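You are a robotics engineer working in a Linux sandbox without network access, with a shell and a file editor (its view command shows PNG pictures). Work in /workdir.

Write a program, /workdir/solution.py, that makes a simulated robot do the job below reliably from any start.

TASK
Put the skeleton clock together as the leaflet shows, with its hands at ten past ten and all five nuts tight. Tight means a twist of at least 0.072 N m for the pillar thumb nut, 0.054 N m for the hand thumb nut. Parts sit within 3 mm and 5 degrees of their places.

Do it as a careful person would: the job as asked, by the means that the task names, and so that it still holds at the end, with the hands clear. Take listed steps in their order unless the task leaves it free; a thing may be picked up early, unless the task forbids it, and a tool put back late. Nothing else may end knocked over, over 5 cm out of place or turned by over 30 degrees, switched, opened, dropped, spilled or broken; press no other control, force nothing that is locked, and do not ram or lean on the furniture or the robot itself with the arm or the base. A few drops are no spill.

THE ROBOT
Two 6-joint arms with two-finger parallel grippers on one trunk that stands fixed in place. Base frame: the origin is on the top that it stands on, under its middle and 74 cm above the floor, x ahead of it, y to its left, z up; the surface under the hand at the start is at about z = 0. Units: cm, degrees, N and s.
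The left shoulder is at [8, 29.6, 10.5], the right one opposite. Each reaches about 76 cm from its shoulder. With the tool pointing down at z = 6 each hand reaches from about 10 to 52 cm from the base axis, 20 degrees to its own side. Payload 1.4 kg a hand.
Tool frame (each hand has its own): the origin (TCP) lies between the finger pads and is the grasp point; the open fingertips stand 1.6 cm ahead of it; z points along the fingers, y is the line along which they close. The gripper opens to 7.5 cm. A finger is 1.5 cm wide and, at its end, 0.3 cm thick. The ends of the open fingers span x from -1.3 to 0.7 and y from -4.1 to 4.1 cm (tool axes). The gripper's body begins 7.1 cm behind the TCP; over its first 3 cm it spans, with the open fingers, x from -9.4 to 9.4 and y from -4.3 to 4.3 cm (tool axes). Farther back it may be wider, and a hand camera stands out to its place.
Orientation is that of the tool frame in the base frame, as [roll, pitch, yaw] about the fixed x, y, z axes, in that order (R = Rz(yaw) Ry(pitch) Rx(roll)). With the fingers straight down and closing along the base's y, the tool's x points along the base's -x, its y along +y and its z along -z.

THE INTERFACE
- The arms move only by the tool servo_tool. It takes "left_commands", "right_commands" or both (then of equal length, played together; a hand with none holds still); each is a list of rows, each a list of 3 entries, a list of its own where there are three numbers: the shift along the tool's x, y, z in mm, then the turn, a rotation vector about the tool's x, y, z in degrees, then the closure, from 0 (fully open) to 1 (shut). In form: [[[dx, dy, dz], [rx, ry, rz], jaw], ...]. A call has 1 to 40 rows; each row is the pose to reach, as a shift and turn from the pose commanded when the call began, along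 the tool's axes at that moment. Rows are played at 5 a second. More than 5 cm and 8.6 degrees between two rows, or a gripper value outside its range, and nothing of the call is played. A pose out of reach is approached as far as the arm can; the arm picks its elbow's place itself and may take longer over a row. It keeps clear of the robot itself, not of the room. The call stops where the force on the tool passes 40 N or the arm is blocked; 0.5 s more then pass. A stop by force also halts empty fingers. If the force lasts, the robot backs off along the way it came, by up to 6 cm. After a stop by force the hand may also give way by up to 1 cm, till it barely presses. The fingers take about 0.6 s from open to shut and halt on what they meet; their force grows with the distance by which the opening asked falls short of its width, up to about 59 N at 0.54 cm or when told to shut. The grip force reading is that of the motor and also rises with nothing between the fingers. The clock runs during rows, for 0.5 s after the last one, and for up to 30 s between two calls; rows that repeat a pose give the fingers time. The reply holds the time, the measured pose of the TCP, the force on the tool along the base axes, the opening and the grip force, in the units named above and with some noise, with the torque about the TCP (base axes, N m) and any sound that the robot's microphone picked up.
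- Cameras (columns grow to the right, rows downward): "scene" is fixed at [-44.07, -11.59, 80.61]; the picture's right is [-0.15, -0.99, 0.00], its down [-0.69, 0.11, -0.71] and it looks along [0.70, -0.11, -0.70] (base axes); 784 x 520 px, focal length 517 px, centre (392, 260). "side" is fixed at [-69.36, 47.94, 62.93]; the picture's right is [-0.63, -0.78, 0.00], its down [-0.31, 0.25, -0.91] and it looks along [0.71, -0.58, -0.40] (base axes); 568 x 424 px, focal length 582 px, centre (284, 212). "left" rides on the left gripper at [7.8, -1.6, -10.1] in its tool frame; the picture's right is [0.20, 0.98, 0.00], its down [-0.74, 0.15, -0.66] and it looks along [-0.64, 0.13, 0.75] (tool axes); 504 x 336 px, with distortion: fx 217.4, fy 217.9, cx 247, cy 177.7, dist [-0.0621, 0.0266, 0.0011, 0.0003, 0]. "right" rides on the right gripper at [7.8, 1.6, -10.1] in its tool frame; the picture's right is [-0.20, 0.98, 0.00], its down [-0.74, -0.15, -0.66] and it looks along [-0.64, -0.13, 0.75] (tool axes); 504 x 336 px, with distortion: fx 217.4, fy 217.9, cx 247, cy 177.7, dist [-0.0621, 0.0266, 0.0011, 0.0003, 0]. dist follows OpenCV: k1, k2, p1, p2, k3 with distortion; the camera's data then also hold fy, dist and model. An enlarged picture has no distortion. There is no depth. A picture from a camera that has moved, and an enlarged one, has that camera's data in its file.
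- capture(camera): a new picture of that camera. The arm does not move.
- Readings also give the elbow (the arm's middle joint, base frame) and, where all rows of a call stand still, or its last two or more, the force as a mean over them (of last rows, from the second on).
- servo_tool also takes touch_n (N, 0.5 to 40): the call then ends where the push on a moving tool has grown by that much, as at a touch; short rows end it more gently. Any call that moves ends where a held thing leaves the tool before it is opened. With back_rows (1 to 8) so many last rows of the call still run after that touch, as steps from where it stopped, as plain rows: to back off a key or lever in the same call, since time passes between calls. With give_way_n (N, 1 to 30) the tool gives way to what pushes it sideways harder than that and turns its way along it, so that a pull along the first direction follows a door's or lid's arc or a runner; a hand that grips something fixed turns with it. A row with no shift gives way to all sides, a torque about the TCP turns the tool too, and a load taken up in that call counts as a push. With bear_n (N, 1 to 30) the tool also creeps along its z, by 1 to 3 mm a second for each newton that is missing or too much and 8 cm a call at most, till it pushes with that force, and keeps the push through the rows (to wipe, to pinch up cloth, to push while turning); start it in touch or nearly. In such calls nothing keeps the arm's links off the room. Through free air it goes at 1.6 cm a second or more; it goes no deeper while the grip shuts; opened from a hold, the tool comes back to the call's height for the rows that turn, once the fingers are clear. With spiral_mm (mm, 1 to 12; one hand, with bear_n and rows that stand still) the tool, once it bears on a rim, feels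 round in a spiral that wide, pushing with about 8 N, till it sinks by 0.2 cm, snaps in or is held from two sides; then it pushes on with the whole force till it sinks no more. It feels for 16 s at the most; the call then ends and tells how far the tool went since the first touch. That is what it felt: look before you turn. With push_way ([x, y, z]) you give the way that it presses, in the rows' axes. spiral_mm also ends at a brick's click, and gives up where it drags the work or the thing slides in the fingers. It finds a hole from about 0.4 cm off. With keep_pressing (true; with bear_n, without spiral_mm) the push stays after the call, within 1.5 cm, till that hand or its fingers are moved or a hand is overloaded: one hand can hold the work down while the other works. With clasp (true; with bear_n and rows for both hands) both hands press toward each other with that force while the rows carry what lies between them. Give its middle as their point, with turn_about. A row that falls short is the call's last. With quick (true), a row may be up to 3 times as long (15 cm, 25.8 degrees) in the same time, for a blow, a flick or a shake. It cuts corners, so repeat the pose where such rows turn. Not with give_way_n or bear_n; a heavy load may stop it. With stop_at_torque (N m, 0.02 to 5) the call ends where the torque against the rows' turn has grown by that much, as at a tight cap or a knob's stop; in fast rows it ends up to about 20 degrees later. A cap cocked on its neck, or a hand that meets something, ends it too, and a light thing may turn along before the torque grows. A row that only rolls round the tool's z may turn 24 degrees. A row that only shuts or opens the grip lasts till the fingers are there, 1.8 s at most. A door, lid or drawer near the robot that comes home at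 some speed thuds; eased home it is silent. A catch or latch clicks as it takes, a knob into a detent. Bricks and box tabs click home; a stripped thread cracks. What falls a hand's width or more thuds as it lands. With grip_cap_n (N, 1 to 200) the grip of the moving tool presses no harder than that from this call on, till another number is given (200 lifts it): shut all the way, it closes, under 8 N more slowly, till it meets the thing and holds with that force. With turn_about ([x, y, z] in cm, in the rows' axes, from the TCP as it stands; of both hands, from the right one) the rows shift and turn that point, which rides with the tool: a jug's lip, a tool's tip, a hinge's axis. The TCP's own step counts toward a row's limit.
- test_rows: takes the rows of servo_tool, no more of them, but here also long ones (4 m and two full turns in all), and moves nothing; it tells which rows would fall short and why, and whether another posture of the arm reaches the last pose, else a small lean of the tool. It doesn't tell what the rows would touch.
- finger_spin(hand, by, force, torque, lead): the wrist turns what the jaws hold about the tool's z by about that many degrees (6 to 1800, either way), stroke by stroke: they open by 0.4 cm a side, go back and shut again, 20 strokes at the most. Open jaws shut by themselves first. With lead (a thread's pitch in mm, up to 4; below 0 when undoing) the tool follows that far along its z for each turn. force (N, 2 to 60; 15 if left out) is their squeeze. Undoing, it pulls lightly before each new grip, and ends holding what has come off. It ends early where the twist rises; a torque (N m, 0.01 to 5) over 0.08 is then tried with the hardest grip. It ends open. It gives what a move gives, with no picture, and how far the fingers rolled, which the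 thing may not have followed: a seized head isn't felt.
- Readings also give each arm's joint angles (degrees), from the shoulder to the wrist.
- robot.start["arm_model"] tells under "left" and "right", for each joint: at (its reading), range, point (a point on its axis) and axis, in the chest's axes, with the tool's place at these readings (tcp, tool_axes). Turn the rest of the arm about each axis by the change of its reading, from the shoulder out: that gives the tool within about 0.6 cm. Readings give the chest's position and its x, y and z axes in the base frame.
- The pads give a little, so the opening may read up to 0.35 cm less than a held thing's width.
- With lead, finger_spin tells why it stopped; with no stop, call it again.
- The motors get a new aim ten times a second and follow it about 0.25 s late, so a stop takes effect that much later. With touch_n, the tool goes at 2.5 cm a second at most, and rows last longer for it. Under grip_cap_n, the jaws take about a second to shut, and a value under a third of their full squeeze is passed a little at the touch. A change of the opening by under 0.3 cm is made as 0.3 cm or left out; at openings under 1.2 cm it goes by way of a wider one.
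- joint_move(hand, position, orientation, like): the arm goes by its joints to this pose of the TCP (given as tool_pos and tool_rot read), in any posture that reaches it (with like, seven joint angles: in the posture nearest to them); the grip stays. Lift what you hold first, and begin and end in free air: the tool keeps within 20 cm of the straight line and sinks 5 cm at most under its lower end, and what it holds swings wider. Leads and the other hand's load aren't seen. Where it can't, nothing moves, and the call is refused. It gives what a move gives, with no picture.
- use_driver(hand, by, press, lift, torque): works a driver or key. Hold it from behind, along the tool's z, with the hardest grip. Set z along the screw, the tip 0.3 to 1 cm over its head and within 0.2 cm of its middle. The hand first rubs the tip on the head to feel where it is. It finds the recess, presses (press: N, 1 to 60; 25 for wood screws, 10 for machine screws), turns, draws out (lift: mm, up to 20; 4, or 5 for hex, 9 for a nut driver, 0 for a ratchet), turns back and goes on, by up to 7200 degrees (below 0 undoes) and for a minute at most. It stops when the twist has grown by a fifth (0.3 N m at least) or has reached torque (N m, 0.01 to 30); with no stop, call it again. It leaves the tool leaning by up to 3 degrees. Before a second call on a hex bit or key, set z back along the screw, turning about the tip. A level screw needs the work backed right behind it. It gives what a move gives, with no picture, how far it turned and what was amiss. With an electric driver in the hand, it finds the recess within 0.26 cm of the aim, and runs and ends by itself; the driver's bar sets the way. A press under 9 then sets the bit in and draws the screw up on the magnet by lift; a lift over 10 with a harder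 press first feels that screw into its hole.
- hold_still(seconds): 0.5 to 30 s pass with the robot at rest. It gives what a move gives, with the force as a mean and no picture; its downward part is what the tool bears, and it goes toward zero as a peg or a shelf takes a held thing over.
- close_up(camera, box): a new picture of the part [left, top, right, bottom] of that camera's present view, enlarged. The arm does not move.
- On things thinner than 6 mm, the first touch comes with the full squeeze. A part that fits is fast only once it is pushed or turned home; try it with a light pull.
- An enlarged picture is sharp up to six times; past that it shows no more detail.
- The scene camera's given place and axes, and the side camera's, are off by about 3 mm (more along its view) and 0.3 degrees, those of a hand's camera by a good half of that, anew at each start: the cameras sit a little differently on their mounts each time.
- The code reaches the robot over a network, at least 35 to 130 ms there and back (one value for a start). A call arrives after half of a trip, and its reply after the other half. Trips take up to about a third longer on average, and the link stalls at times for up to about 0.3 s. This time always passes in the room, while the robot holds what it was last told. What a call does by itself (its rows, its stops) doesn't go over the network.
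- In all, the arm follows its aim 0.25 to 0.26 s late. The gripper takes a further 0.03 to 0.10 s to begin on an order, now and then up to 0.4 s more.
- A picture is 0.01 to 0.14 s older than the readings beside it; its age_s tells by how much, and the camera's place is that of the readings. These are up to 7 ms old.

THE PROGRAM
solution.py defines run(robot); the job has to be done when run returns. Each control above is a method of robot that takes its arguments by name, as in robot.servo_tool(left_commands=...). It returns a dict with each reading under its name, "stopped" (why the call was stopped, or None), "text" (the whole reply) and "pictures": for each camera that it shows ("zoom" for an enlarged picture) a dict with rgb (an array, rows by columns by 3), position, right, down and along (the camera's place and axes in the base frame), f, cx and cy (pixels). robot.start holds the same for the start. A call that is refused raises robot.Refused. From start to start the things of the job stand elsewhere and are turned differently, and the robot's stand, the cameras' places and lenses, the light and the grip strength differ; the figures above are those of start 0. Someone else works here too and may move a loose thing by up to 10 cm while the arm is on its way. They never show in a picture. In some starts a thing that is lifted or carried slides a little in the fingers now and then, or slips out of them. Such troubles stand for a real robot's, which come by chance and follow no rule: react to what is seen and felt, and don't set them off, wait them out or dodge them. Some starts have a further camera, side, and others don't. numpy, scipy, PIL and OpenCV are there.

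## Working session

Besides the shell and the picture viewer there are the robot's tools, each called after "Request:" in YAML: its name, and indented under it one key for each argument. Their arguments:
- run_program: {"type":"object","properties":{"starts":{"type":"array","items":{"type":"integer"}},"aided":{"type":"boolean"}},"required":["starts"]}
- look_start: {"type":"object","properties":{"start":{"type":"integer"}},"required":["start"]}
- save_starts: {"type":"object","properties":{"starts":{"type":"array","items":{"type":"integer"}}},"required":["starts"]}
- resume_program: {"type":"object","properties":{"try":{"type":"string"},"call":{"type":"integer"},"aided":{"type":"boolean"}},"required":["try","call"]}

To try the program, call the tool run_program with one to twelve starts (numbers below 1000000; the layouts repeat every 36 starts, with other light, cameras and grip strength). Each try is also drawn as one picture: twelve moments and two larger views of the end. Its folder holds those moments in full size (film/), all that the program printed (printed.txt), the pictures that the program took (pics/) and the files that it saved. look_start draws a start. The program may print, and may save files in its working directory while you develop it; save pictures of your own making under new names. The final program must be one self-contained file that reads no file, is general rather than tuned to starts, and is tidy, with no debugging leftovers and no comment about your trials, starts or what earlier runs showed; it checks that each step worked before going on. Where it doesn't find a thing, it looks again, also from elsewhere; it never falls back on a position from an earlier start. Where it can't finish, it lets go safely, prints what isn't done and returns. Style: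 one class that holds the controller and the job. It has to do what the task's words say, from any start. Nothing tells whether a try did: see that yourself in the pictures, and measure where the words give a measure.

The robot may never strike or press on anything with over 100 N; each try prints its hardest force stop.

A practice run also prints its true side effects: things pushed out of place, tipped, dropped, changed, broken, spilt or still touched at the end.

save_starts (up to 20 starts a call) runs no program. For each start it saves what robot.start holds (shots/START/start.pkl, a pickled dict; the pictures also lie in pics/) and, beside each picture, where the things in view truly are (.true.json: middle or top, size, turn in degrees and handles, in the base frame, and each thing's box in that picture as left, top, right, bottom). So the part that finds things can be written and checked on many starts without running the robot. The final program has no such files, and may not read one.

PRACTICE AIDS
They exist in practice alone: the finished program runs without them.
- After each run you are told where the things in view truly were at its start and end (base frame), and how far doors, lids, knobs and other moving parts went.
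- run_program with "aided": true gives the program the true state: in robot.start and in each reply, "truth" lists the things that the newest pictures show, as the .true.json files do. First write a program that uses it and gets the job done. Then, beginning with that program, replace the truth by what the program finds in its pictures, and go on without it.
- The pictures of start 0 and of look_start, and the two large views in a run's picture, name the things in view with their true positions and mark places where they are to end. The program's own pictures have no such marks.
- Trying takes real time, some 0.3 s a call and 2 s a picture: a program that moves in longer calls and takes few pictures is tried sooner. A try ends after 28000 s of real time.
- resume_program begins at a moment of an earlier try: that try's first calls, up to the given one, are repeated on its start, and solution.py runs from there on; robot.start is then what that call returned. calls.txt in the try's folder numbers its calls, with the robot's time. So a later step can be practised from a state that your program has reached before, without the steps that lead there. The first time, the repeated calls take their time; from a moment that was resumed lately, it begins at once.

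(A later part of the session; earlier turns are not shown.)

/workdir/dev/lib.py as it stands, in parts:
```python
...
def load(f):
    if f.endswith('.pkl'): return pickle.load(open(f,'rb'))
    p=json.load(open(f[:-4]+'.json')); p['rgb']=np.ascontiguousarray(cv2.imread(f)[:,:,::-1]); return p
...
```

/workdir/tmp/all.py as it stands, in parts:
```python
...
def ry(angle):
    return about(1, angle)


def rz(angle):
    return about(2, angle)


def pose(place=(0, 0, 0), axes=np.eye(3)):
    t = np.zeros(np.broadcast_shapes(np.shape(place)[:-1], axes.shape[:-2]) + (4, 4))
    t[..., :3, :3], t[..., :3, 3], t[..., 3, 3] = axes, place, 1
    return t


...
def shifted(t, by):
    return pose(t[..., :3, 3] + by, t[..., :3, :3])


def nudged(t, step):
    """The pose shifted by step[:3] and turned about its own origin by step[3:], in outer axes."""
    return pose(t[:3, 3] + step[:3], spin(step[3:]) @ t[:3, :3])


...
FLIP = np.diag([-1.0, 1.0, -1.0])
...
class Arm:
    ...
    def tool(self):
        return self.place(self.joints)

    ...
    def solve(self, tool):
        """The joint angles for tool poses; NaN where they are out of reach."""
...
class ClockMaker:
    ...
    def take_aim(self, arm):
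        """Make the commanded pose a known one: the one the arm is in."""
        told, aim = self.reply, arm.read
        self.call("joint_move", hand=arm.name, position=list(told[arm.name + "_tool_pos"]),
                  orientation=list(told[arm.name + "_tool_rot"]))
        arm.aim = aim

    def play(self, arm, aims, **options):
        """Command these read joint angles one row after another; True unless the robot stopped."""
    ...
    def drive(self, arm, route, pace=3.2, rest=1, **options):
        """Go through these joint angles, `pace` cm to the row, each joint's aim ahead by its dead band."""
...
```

View /workdir/start0/pics/000_scene.png

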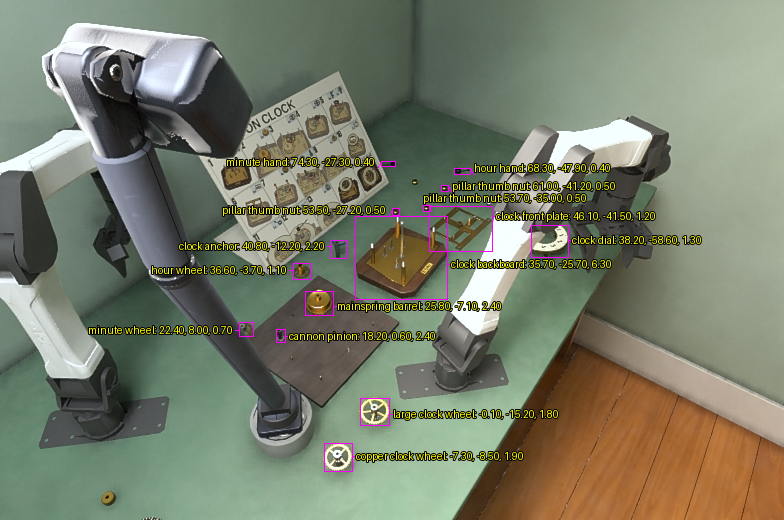

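```bash
cd /workdir && cat dev/lib.py dev/mk.sh dev/e7.py dev/e3.py; cat tmp/m4.py; cat tmp/m7.py; ls tmp; ls runs/004_start4/pics | head -30
```

```text
import glob,pickle,sys,json,time
_src=''.join(open(_f).read() for _f in sorted(glob.glob('/workdir/src/*.py'))); open('/workdir/tmp/all.py','w').write(_src); exec(compile(_src,'/workdir/tmp/all.py','exec'))
sys.path.insert(0,'/workdir/dev'); from view import sheet
np.set_printoptions(precision=3,suppress=True,linewidth=170)
def load(f):
    if f.endswith('.pkl'): return pickle.load(open(f,'rb'))
    p=json.load(open(f[:-4]+'.json')); p['rgb']=np.ascontiguousarray(cv2.imread(f)[:,:,::-1]); return p
def draw(view,items,k=2,gain=1.0,crop=False):
    im=cv2.resize(np.clip(view.rgb*float(gain),0,255).astype(np.uint8),None,fx=k,fy=k,interpolation=cv2.INTER_CUBIC); al=[]
    for solid,at,*col in items:
        _,px,n,sh=visible_edges(view,solid,at,most=3000); al.append(px)
        for (u,v),s in zip((px+.5)*k-.5,sh): cv2.circle(im,(int(u*16),int(v*16)),12,col[0] if col else ((255,0,255) if s==1 else (0,255,255)),-1,cv2.LINE_AA,4)
    if crop and len(np.vstack(al)):
        al=np.vstack(al)*k; a=np.maximum(al.min(0)-25,0).astype(int); b=(al.max(0)+25).astype(int); im=im[a[1]:b[1],a[0]:b[0]]
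    return im
def save(im,f='/workdir/tmp/a.png'): cv2.imwrite(f,im[:,:,::-1])
def refine_dims(build,params,obs,free,iters=4,spread=None):
    """obs: list of [view,pose,cov]; bundle adjustment of named params."""
    for it in range(iters):
        S=build(params); H=np.eye(len(free))/0.2**2; g=np.zeros(len(free)); sc=[]
        Ss=[build({**params,k:params[k]+1e-4}) for k in free]
        for o in obs:
            view,at,cov=o[:3]
            at,_,s=fit([view],S,at,cov,reach=3/view.scale(at[:3,3]),mean=o[3] if len(o)>3 else None); o[1]=at; sc.append(s)
            eye=carry(inverse(at),view.frame[:3,3]); sp=max(3.0/view.scale(carry(at,S.middle)),S.radius/80)
            allp=S.outline(eye,sp)[0]; pts,px,n,sh=visible_edges(view,S,at,most=10000)
            from scipy.spatial import cKDTree
            idx=cKDTree(allp).query(pts)[1]
            pl,cl=edge_peaks(view,px,n,8); sig=np.where(sh<1,max(.05*view.scale(at[:3,3]),1),2.0 if it<iters/2 else 1.0)
            lk=cl*np.exp(-.5*(pl/sig[:,None])**2); w=lk.sum(1); e=(lk*pl).sum(1)/(w+1e-9); w=sh*w/(w+.25)/sig**2
            Jp=[]
            for S2 in Ss:
                p2=S2.outline(eye,sp)[0]
                Jp.append(((view.project(carry(at,p2[idx]))-px)*n).sum(1)/1e-4 if len(p2)==len(allp) else np.zeros(len(px)))
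            Jp=np.array(Jp).T
            Jx=np.array([((view.project(carry(nudged(at,np.eye(6)[i]*1e-4),pts))-px)*n).sum(1)/1e-4 for i in range(6)]).T
            Hxx=Jx.T@(Jx*w[:,None])+np.linalg.inv(cov); Hxp=Jx.T@(Jp*w[:,None]); K=np.linalg.solve(Hxx,Hxp)
            gx=Jx.T@(w*e)+(np.linalg.inv(cov)@gap(at,o[3]) if len(o)>3 else 0)
            H+=Jp.T@(Jp*w[:,None])-Hxp.T@K; g+=Jp.T@(w*e)-K.T@gx
        d=np.linalg.solve(H,g)
        for k,x in zip(free,d): params[k]+=x
        print('it',it,'score',np.mean(sc).round(3),'max step',np.abs(d).max().round(3))
    sd=np.sqrt(np.diag(np.linalg.inv(H)))
    print(', '.join(f'{k}={params[k]:.3f}'+(f'(±{s:.2f})' if s>.015 else '') for k,s in zip(free,sd)))
    return params
def tpose(t,mid=(0,0)):
    R=rz(np.radians(t['yaw'])); return pose(np.array([*t['centre'][:2],t['foot_top_z'][0]])-R@[*mid,0],R)
def obs_of(name):
    out=[]
    for d in sorted(glob.glob('/workdir/runs/010_*')):
        for i,t in enumerate(pickle.load(open(d+'/truth.pkl','rb'))):
            if t['name']==name and t['tilt']<2:
                for c in('scene','side'):
                    try: out.append((View(load(f'{d}/{i:02d}_{c}.pkl')),t,d[-7:]+c))
                    except FileNotFoundError: pass
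    return out
def rectify(v,T,half,z,k):
    a=np.arange(-half,half,1/k); X,Y=np.meshgrid(a,-a); px=v.project(carry(T,np.stack([X,Y,X*0+z],-1))).astype(np.float32)
    im=cv2.remap(v.rgb,px,None,cv2.INTER_CUBIC).copy()
    for g in range(-int(half),int(half)+1):
        for h in range(-int(half),int(half)+1): cv2.circle(im,(int((g+half)*k),int((half-h)*k)),2,(255,0,255) if g and h else (0,0,255),-1)
    return im
#!/bin/bash
cd /workdir; cat src/*.py "$@" > solution.py
import pickle
def run(robot):
    np.set_printoptions(precision=2,suppress=True,linewidth=200)
    c=ClockMaker(robot); a=c.arms[0]; c.take_aim(a); L=[]; R=c.random
    T=pose([40,32,13],rz(0)@ry(-np.radians(15))@FLIP); c.drive(a,[a.solve(T)]); q=a.read.copy(); sg=np.radians([1,1,-1,1,1,1]); b=np.array([.3,1.15,1.0,.65,.55,.6])
    for k in range(70):
        q0=a.read; s=np.where(np.abs(q0-q)>.02,np.sign(q-q0),R.choice([-1,1],6)); x=s*np.radians(b*R.uniform(.8,1.7,6)+R.uniform(0,.4,6))
        c.play(a,[q0+x,q0]); L.append(dict(q0=q0,aim=q0+x,q1=a.read))
    pickle.dump(L,open('L.pkl','wb'))
    for name,amps in (('short',[1.6,1.45,1.3,1.15,1.0,.85]),('long',np.linspace(1.7,.8,16)),('slow',np.repeat(np.linspace(1.5,.7,10),2))):
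        E=[];P=[]
        for k in range(10):
            g=q+R.normal(size=6)*.006; rep=2 if name=='slow' else 1
            c.play(a,[g+sg*b*A*(-1)**(i//rep) for i,A in enumerate(amps)]+[g]); E.append(np.degrees(a.read-g)); P.append(gap(a.place(g),a.tool)[:3]*10)
        print(name,np.mean(E,0),np.std(E,0),'mm',np.mean(P,0),np.std(P,0))
def tiles(b, cam, tag, C):
    c = b.r.start['pictures'][cam]; H, W = c['rgb'].shape[:2]
    A = np.array([c['right'], c['down'], c['along']])
    g = np.array([(x, y, 1.) for x in np.arange(-14, 82, 2.) for y in np.arange(-70, 84, 2.)])
    g = g[(np.linalg.norm(g[:, :2] - C, axis=1) < 62) & (np.minimum(np.hypot(g[:,0]-6, g[:,1]-30), np.hypot(g[:,0]-6, g[:,1]+30)) < 72)]
    q = (g - c['position']) @ A.T; px = q[:, :2] / q[:, 2:] * c['f'] + [c['cx'], c['cy']]
    ok = (px > 0).all(1) & (px < [W, H]).all(1); px = px[ok]
    s = np.median(c['f'] / q[ok, 2]); z = np.clip(18 / s, 1.5, 6); w, h = W / z, H / z; m = 5.5 * s
    n = 0
    v0, v1 = px[:, 1].min(), px[:, 1].max(); nv = int(np.ceil((v1 - v0 - m) / (h - m)))
    for top in np.clip(np.linspace(v0, v1 - h, nv), 0, H - h):
        row = px[(px[:, 1] >= top) & (px[:, 1] <= top + h), 0]; u0, u1 = row.min(), row.max(); nu = max(1,int(np.ceil((u1 - u0 - m) / (w - m))))
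        for left in np.clip(np.linspace(u0, u1 - w, nu), 0, W - w):
            b.r.close_up(camera=cam, box=[float(left), float(top), float(left + w), float(top + h)]); b.meta.append((cam, tag, b.q('left'), b.q('right'))); n += 1
    print(cam, tag, n, 'zoom', round(z, 1), end='; ')
def run(robot):
    b = J(robot); b.meta = []; t0=time.time()
    C = np.array([t['centre'][:2] for t in robot.start['truth'] if t['name'] == 'clock backboard'][0])
    for h in ('left', 'right'):
        p, R = b.pose(h); az = np.degrees(b.q(h)[0])
        b.go(h, p * [1, 1, 0] + [0, 0, 18] - 2*np.array([np.cos(np.radians(az)), np.sin(np.radians(az)), 0]), down(az, 22), step=3)
        b.home(h, *b.pose(h))
    park = lambda a: np.radians([a, -22, 5, -15, 0, 0])
    for h in ('left', 'right'): b.goq(h, park(np.degrees(b.q(h)[0])))
    for tag, a in (('A', 55), ('B', -15)):
        b.goq('left', park(a)); s1=b.last['text'][:0]; b.goq('right', park(-a))
        print(np.degrees(b.qc['left'] - b.q('left')).round(1), np.degrees(b.qc['right'] - b.q('right')).round(1), b.last['left_tool_pos'], b.last['stopped'])
        for cam in ('scene', 'side') if tag == 'A' else ('scene',):
            if cam in robot.start['pictures']:
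                robot.close_up(camera=cam, box=[0, 0, *robot.start['pictures'][cam]['rgb'].shape[1::-1]]); b.meta.append((cam, tag + 'wide', b.q('left'), b.q('right')))
                tiles(b, cam, tag, C)
        for h in ('left', 'right'):
            robot.close_up(camera=h, box=[0, 0, 504, 336]); b.meta.append((h, tag + 'wide', b.q('left'), b.q('right')))
    for h in ('left', 'right'):
        robot.close_up(camera=h, box=[160, 110, 340, 230]); b.meta.append((h, 'tips', b.q('left'), b.q('right')))
    pickle.dump(b.meta, open('meta.pkl', 'wb')); print('real', t0, time.time()-t0)
exec(open('/workdir/dev/lib.py').read())
ns={}; exec(open('/workdir/dev/base.py').read(),ns); fk,ik,rpy,BASE=ns['fk'],ns['ik'],ns['rpy'],ns['BASE']
from scipy.optimize import least_squares
P,names,poses=pickle.load(open('tmp/board2.pkl','rb'))
log=pickle.load(open('runs/006_start4/log.pkl','rb'))
st=pickle.load(open('shots/4/start.pkl','rb'))
D={'left':[],'right':[]}
for f,T in zip(names,poses):
    p=load(f); h=p['cam']; v=View(p); s=p['state']
    tool=pose(s[h+'_tool_pos'],rpy(s[h+'_tool_rot'])); mount=inverse(tool)@v.told
    L=[l for l in log if l['t']==s['time']][0]
    D[h].append(dict(cam=v.told,mount=mount,rel=inverse(v.told)@T,sg=np.sign(L['q1']-L['q0'])))
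for h in D:
    M=np.mean([d['mount'] for d in D[h]],0); M[:3,:3]=Rotation.from_matrix(M[:3,:3]).as_matrix(); print('mount sd',np.std([gap(M,d['mount']) for d in D[h]],0)*[1,1,1,57,57,57])
    for d in D[h]:
        t=d['cam']@inverse(M); d['q']=ik(h,t[:3,3],t[:3,:3]); d['M']=M
def res(x,use,show=False):
    B=pose([22+x[0],1.1+x[1],x[2]],rz(np.radians(-85+x[3]))); r=[]; pri=[x[0]/.05,x[1]/.05,x[2]/.3,x[3]/.4]
    for i,h in enumerate(D):
        y=x[4+i*24:4+(i+1)*24]; pri+=list(y[:6]/3)+list(y[6:9]/.17)+list(y[9:12]/.17)+list(y[12:18]/(1 if 'b' in use else 1e-4))+list(y[18:24]/(3 if 'g' in use else 1e-4))
        for d in D[h]:
            q=d['q']; p,R=fk(h,q); rad=np.hypot(*(p-BASE[h])[:2])
            g=np.array([0,(rad-30)/30,np.cos(q[1]+q[2])-1,np.sin(q[1]+q[2]+q[3]),np.sin(q[4]),0])
            qt=q+np.radians(y[:6]+y[12:18]*d['sg']+y[18:24]*g)
            C=pose(*fk(h,qt))@nudged(d['M'],y[6:12]*[1,1,1,.01745,.01745,.01745]); T=C@d['rel']
            e=gap(shifted(B,[0,0,5]),T@pose([0,0,5]))*[1,1,1,57.3,57.3,57.3]; r.append(e)
    if show: return np.array(r)
    return np.concatenate([(np.array(r)/[.03,.03,.03,.1,.1,.1]).ravel(),pri])
for use in ('','g','b','bg'):
    s=least_squares(res,np.zeros(52),args=(use,)); r=res(s.x,use,True)
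    print(repr(use),'rms',np.sqrt((r[:16]**2).mean(0)),np.sqrt((r[16:]**2).mean(0)),'board',s.x[:4])
    for i in range(2): print('   ',s.x[4+i*24:4+(i+1)*24].round(2))
exec(open('/workdir/dev/lib.py').read())
def leaf(p):
    g=type('P',(),p)
    F=[(-g.w,g.y0,g.z0),(g.w,g.y0,g.z0),(g.w,g.y1,g.z1),(-g.w,g.y1,g.z1)]
    return Solid([],[block(F+[np.add(f,[0,.3,-.1]) for f in F],'paper',[(F[i],F[(i+1)%4],1) for i in range(4)])])
P=dict(w=21,y0=-9.65,z0=.2,y1=4,z1=26.5)
S=leaf(P)
def paper(v):
    t=v.tones(1.5); g=np.median(t.reshape(-1,3)[t.reshape(-1,3)[:,1]<np.percentile(t[...,1],40)],0)
    return ((t[...,1]>g[1]+.17)&(t[...,1]<g[1]+.55)).astype(np.float32)
inn=np.array([(x,-9.65+13.65*s,26.5*s) for x in np.linspace(-19.5,19.5,9) for s in np.linspace(.05,.95,6)])
out=np.array([(x,-9.65+13.65*s,26.5*s) for x in np.linspace(-19.5,19.5,9) for s in (-.1,1.1)]+[(x,-9.65+13.65*s,26.5*s) for x in (-23.5,23.5) for s in np.linspace(.05,.95,6)])
R={}
for s in range(36):
    vs=[View(load(f'shots/{s}/pics/000_{c}.png')) for c in ('scene','side')]
    B=np.array(json.load(open(f'shots/{s}/pics/000_scene.true.json'))['things'][0]['centre'][:2])
    ms=[cv2.GaussianBlur(paper(v),(0,0),3) for v in vs]; c=[]
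    for yaw in np.radians(np.arange(-150,-30,4)):
        g=np.array([(x,y,0) for x in np.arange(-14,15,2.) for y in np.arange(22,44,2.)])@rz(yaw).T+[*B,0]; sc=0
        for v,m in zip(vs,ms):
            f=lambda p:cv2.remap(m,v.project(g[:,None]+p@rz(yaw).T).astype(np.float32),None,1,borderValue=.5).mean(1)
            sc=sc+f(inn)-f(out)
        c.append((sc.max(),pose(g[sc.argmax()],rz(yaw))))
    c.sort(key=lambda a:-a[0])
    r=max((fit(vs,S,g,loose(3,.1,.1,5),reach=3) for _,g in c[:5]),key=lambda r:r[2]); R[s]=r[0]
    print(s,round(c[0][0],2),round(r[2],2),r[0][:2,3],np.degrees(heading(r[0])).round(1),'board',carry(inverse(r[0]),[*B,0])[:2],end=' | ' if s%2==0 else '\n')
pickle.dump(R,open('tmp/leaf.pkl','wb'))
def rect(v,T):
    X,Y=np.meshgrid(np.arange(-90,80,1/3.),np.arange(30,-80,-1/3.)); im=cv2.remap(v.rgb,v.project(carry(T,np.stack([X,Y,X*0],-1))).astype(np.float32),None,1).copy()
    for x in range(-90,80,10):
        for y in range(-80,31,10): cv2.circle(im,((x+90)*3,(30-y)*3),1,(255,0,255) if x and y else (0,0,255),-1)
    return im
sheet([rect(View(load(f'shots/{s}/pics/000_scene.png')),R[s]) for s in (0,1,9,10,17,24,27,32,35)],'tmp/a.png',3,640)
a.png
all.py
allth.pkl
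b.png
board.pkl
board2.pkl
dims.pkl
k.py
lay.py
lay2.py
leaf.pkl
m1.py
m2.py
m3.py
m4.py
m5.py
m6.py
m7.py
m8.py
m9.py
s1.py
s2.py
sheet0.png
sheet1.png
sheet2.png
sheet3.png
t1.py
t2.py
t3.py
000_left.json
000_left.png
000_right.json
000_right.png
000_scene.json
000_scene.png
000_side.json
000_side.png
001_zoom.json
001_zoom.png
002_zoom.json
002_zoom.png
003_zoom.json
003_zoom.png
004_zoom.json
004_zoom.png
005_zoom.json
005_zoom.png
006_zoom.json
006_zoom.png
007_zoom.json
007_zoom.png
008_zoom.json
008_zoom.png
009_zoom.json
009_zoom.png
010_left.json
010_left.png
```

View /workdir/runs/004_start4/pics/001_zoom.png

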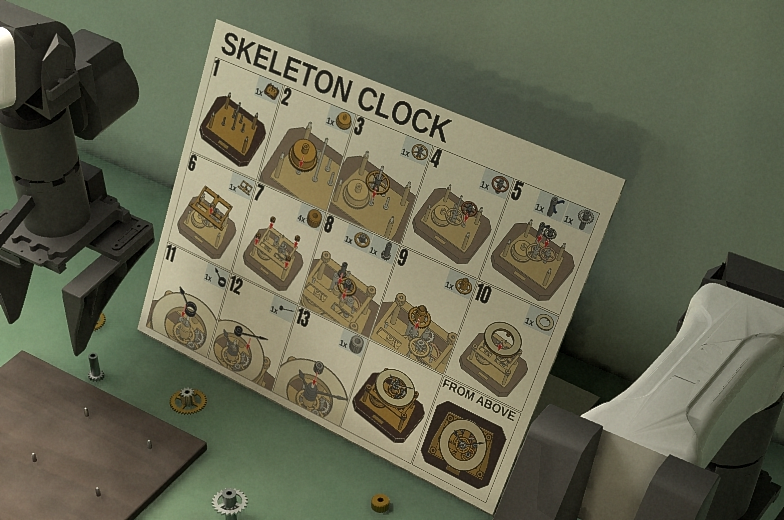

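```bash
cd /workdir && python3 -c "
import pickle
a=pickle.load(open('tmp/allth.pkl','rb'))
print(type(a), len(a))
x=a[4]
for t in (x.values() if isinstance(x,dict) else x): print(t)
" | cut -c1-260; cat dev/view.py; sed -n 1,60p runs/013*/printed.txt | cut -c1-300
```

```text
<class 'dict'> 36
{'name': 'clock backboard', 'centre': [22.0, 1.1, 6.3], 'size': [18.0, 15.0, 12.7], 'yaw': -85.0, 'tilt': 0, 'foot_top_z': [0.0, 12.7], 'box': [298, 183, 368, 267]}
{'name': 'mainspring barrel', 'centre': [17.6, 23.5, 1.4], 'size': [5.2, 5.2, 2.8], 'yaw': 2.0, 'tilt': 0, 'foot_top_z': [0.0, 2.8], 'box': [318, 284, 356, 312]}
{'name': 'large clock wheel', 'centre': [17.7, 34.1, 1.8], 'size': [4.6, 4.6, 3.5], 'yaw': 136.0, 'tilt': 0, 'foot_top_z': [0.0, 3.5], 'box': [295, 311, 334, 341]}
{'name': 'copper clock wheel', 'centre': [22.8, 15.9, 2.9], 'size': [4.0, 4.0, 3.8], 'yaw': -172.0, 'tilt': 0, 'foot_top_z': [1.0, 4.8], 'box': [305, 249, 332, 274]}
{'name': 'escape wheel', 'centre': [37.6, 7.9, 2.2], 'size': [2.8, 2.8, 4.3], 'yaw': 157.0, 'tilt': 0, 'foot_top_z': [0.0, 4.3], 'box': [246, 227, 263, 251]}
{'name': 'clock anchor', 'centre': [31.4, 44.6, 2.2], 'size': [2.2, 3.3, 4.3], 'yaw': -6.0, 'tilt': 0, 'foot_top_z': [0.0, 4.3], 'box': [162, 326, 187, 363]}
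{'name': 'clock front plate', 'centre': [23.8, -19.0, 1.2], 'size': [13.8, 9.8, 2.4], 'yaw': -105.0, 'tilt': 0, 'foot_top_z': [0.0, 2.4], 'box': [332, 207, 359, 224]}
{'name': 'cannon pinion', 'centre': [45.9, 30.6, 1.4], 'size': [1.3, 1.3, 2.7], 'yaw': -44.0, 'tilt': 0, 'foot_top_z': [0.0, 2.7], 'box': [141, 276, 151, 296]}
{'name': 'minute wheel', 'centre': [48.1, 21.0, 0.7], 'size': [3.2, 3.2, 1.3], 'yaw': -175.0, 'tilt': 0, 'foot_top_z': [0.0, 1.3], 'box': [158, 260, 179, 272]}
{'name': 'hour wheel', 'centre': [51.8, 36.9, 1.1], 'size': [3.4, 3.4, 2.2], 'yaw': -134.0, 'tilt': 0, 'foot_top_z': [0.0, 2.2], 'box': [73, 289, 101, 311]}
{'name': 'clock dial', 'centre': [22.1, -37.6, 1.3], 'size': [11.6, 11.6, 2.5], 'yaw': -99.0, 'tilt': 0, 'foot_top_z': [0.0, 2.5], 'box': [401, 185, 407, 195]}
{'name': 'hour hand', 'centre': [51.5, -23.2, 0.4], 'size': [1.9, 4.8, 0.8], 'yaw': 25.0, 'tilt': 0, 'foot_top_z': [0.0, 0.8], 'box': [251, 195, 258, 204]}
{'name': 'minute hand', 'centre': [34.7, -39.8, 0.4], 'size': [1.4, 6.1, 0.8], 'yaw': 111.0, 'tilt': 0, 'foot_top_z': [0.0, 0.8]}
{'name': 'pillar thumb nut', 'centre': [38.2, 1.0, 0.5], 'size': [1.6, 1.6, 0.9], 'yaw': 172.0, 'tilt': 0, 'foot_top_z': [0.0, 0.9], 'box': [262, 233, 271, 239]}
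{'name': 'pillar thumb nut', 'centre': [47.0, -1.6, 0.5], 'size': [1.6, 1.6, 0.9], 'yaw': -151.0, 'tilt': 0, 'foot_top_z': [0.0, 0.9], 'box': [228, 224, 236, 230]}
{'name': 'pillar thumb nut', 'centre': [36.2, -29.4, 0.5], 'size': [1.6, 1.6, 0.9], 'yaw': -34.0, 'tilt': 0, 'foot_top_z': [0.0, 0.9]}
import pickle,cv2,numpy as np,glob,sys,os
def sheet(ims,out,cols=3,w=504,labels=None):
    T=[]
    for i,im in enumerate(ims):
        h=int(w*2/3); s=min(w/im.shape[1],h/im.shape[0]); t=np.zeros((h,w,3),np.uint8)
        r=cv2.resize(im,None,fx=s,fy=s,interpolation=cv2.INTER_AREA if s<1 else cv2.INTER_CUBIC) if abs(s-1)>.02 else im
        r=r[:h,:w]; t[:r.shape[0],:r.shape[1]]=r
        if labels: cv2.putText(t,labels[i],(3,14),0,.5,(255,0,255),1)
        T.append(t)
    while len(T)%cols: T.append(np.zeros_like(T[0]))
    cv2.imwrite(out,np.vstack([np.hstack(T[i:i+cols]) for i in range(0,len(T),cols)])[:,:,::-1])
if __name__=='__main__':
    out,cols,w=sys.argv[1],int(sys.argv[2]),int(sys.argv[3]); fs=sys.argv[4:]
    sheet([pickle.load(open(f,'rb'))['rgb'] if f.endswith('pkl') else cv2.imread(f)[:,:,::-1] for f in fs],out,cols,w,[os.path.basename(f)[:-4] for f in fs])
short [ 0.02  0.44  0.2  -0.12 -0.   -0.1 ] [0.17 0.19 0.18 0.19 0.15 0.23] mm [-0.16  0.15 -3.39] [1.13 1.22 1.69]
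long [ 0.02  0.45  0.21 -0.12  0.03 -0.04] [0.1  0.18 0.16 0.14 0.14 0.12] mm [-0.22  0.26 -3.42] [0.71 0.76 1.56]
slow [ 0.    0.18  0.34 -0.14 -0.04 -0.05] [0.07 0.08 0.12 0.08 0.07 0.08] mm [-0.77 -0.13 -2.58] [0.27 0.42 0.3 ]
```

```bash
cd /workdir && cat > dev/e8.py <<'E'
def run(robot):
    np.set_printoptions(precision=2,suppress=True,linewidth=200)
    c=ClockMaker(robot); a=c.arms[0]; c.take_aim(a); R=c.random
    band=np.radians([.35,1.15,1.1,.75,.7,.8])
    for P,yaw,pit in (([40,32,11],0,15),([30,38,11],50,0)):
      T=pose(P,rz(np.radians(yaw))@ry(-np.radians(pit))@FLIP); c.drive(a,[a.solve(T)])
      for name,hs,side in (('fast',[2.4,1.6,.8,0],[.6,0,0,0]),('slow',[2.5,2.1,1.7,1.3,.9,.6,.3,0],[.7,.4,.1,0,0,0,0,0])):
        E=[];Pm=[];Q=[];Z=[]
        for k in range(8):
            G=nudged(T,np.r_[R.normal(size=3)*.12,R.normal(size=3)*.005]); g=a.solve(G); top=a.solve(shifted(G,[0,0,3]))
            way=np.where(a.solve(T)-a.solve(shifted(T,[0,0,3]))>-1e-4,1,-1); small=np.abs(g-top)<np.radians(1.0); ex=-way*small*np.radians([.9,1.2,1.2,1.5,1.5,1.5])
            st=top+ex
            c.play(a,[st-way*band]*2+[st+.6*way*band]+[a.solve(shifted(G,[0,0,h]))+ex*s+way*band for h,s in zip(hs,side)]+[g+way*band])
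            E.append(np.degrees(a.read-g)); Pm.append((a.tool[:3,3]-G[:3,3])*10)
            if k>=4:
                p0=a.tool[:3,3]; c.play(a,[a.solve(shifted(G,[0,0,-h]))+way*band for h in (.3,.6,.6)]); Z.append((a.tool[:3,3]-p0)*10)
        print(name,way,small*1,np.mean(E,0),np.std(E,0),'mm',np.mean(Pm,0),np.std(Pm,0),'on',np.mean(Z,0),np.std(Z,0))
E
dev/mk.sh dev/e8.py
```

```text
(no output)
```

Request:
run_program:
  starts: [29]

```text
start 29: the program ran to its end; ended at 112 s after 51 calls; force stops 0; side effects: none; picture: runs/014_start29/film.png
truly, at the start (base frame, cm): clock backboard middle [23.6, 0.8, 6.3], turned -87.0 degrees; mainspring barrel middle [28.9, 42.1, 1.4], turned 93.0 degrees; large clock wheel middle [44.9, 16.7, 2.8], turned -33.0 degrees; copper clock wheel middle [40.5, -7.2, 1.9], turned 45.0 degrees; escape wheel middle [36.0, 38.7, 2.2], turned -107.0 degrees; clock anchor middle [43.6, 6.8, 2.2], turned 34.0 degrees; clock front plate middle [23.4, -20.2, 1.2], turned -47.0 degrees; cannon pinion middle [25.4, 29.0, 1.4], turned -176.0 degrees; minute wheel middle [24.0, 14.1, 0.7], turned -111.0 degrees; hour wheel middle [33.0, 28.5, 2.1], turned -143.0 degrees; clock dial middle [27.1, -38.0, 1.3], turned -27.0 degrees; hour hand middle [53.4, -33.6, 0.4], turned -149.0 degrees; minute hand middle [52.8, -48.0, 0.4], turned -148.0 degrees; pillar thumb nut middle [47.5, -12.1, 0.5], turned 33.0 degrees; pillar thumb nut middle [36.3, 0.6, 0.5], turned -166.0 degrees; pillar thumb nut middle [44.3, -19.0, 0.5], turned -35.0 degrees
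truly, at the end (base frame, cm): clock backboard middle [23.6, 0.8, 6.3], turned -87.0 degrees; mainspring barrel middle [28.9, 42.1, 1.4], turned 93.0 degrees; large clock wheel middle [44.9, 16.7, 2.8], turned -33.0 degrees; copper clock wheel middle [40.5, -7.2, 1.9], turned 45.0 degrees; escape wheel middle [36.0, 38.7, 2.2], turned -107.0 degrees; clock anchor middle [43.6, 6.8, 2.2], turned 34.0 degrees; clock front plate middle [23.4, -20.2, 1.2], turned -47.0 degrees; cannon pinion middle [25.4, 29.0, 1.4], turned -176.0 degrees; minute wheel middle [24.0, 14.1, 0.7], turned -111.0 degrees; hour wheel middle [33.0, 28.5, 2.1], turned -143.0 degrees; clock dial middle [27.1, -38.0, 1.3], turned -27.0 degrees; hour hand middle [53.4, -33.6, 0.4], turned -149.0 degrees; minute hand middle [52.8, -48.0, 0.4], turned -148.0 degrees; pillar thumb nut middle [47.5, -12.1, 0.5], turned 33.0 degrees; pillar thumb nut middle [36.3, 0.6, 0.5], turned -166.0 degrees; pillar thumb nut middle [44.3, -19.0, 0.5], turned -35.0 degrees
fast [ 1 -1  1 -1  1  1] [1 1 0 0 1 1] [0.05 0.02 0.26 0.07 0.18 0.23] [0.08 0.16 0.15 0.12 0.14 0.12] mm [-1.49  0.54 -1.39] [0.49 0.25 0.6 ] on [ 0.55  0.23 -5.2 ] [0.71 0.08 0.77]
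slow [ 1 -1  1 -1  1  1] [1 1 0 0 1 1] [ 0.15 -0.02  0.47 -0.16  0.06  0.19] [0.06 0.11 0.13 0.11 0.13 0.12] mm [-1.47  0.84 -2.09] [0.21 0.23 0.39] on [ 0.23  0.13 -5.4 ] [0.08 0.11 0.31]
fast [ 1  1  1 -1  1  1] [1 1 0 0 1 1] [ 0.17  0.4   0.49 -0.28  0.14  0.12] [0.08 0.12 0.11 0.09 0.11 0.13] mm [-1.31  0.61 -3.67] [0.44 0.23 0.34] on [ 0.45  0.35 -5.72] [0.44 0.27 0.4 ]
slow [ 1  1  1 -1  1  1] [1 1 0 0 1 1] [ 0.15  0.32  0.49 -0.35  0.2   0.19] [0.08 0.11 0.1  0.07 0.11 0.08] mm [-0.98  0.78 -3.39] [0.23 0.32 0.35] on [-0.37 -0.05 -6.05] [0.48 0.23 0.33]
```

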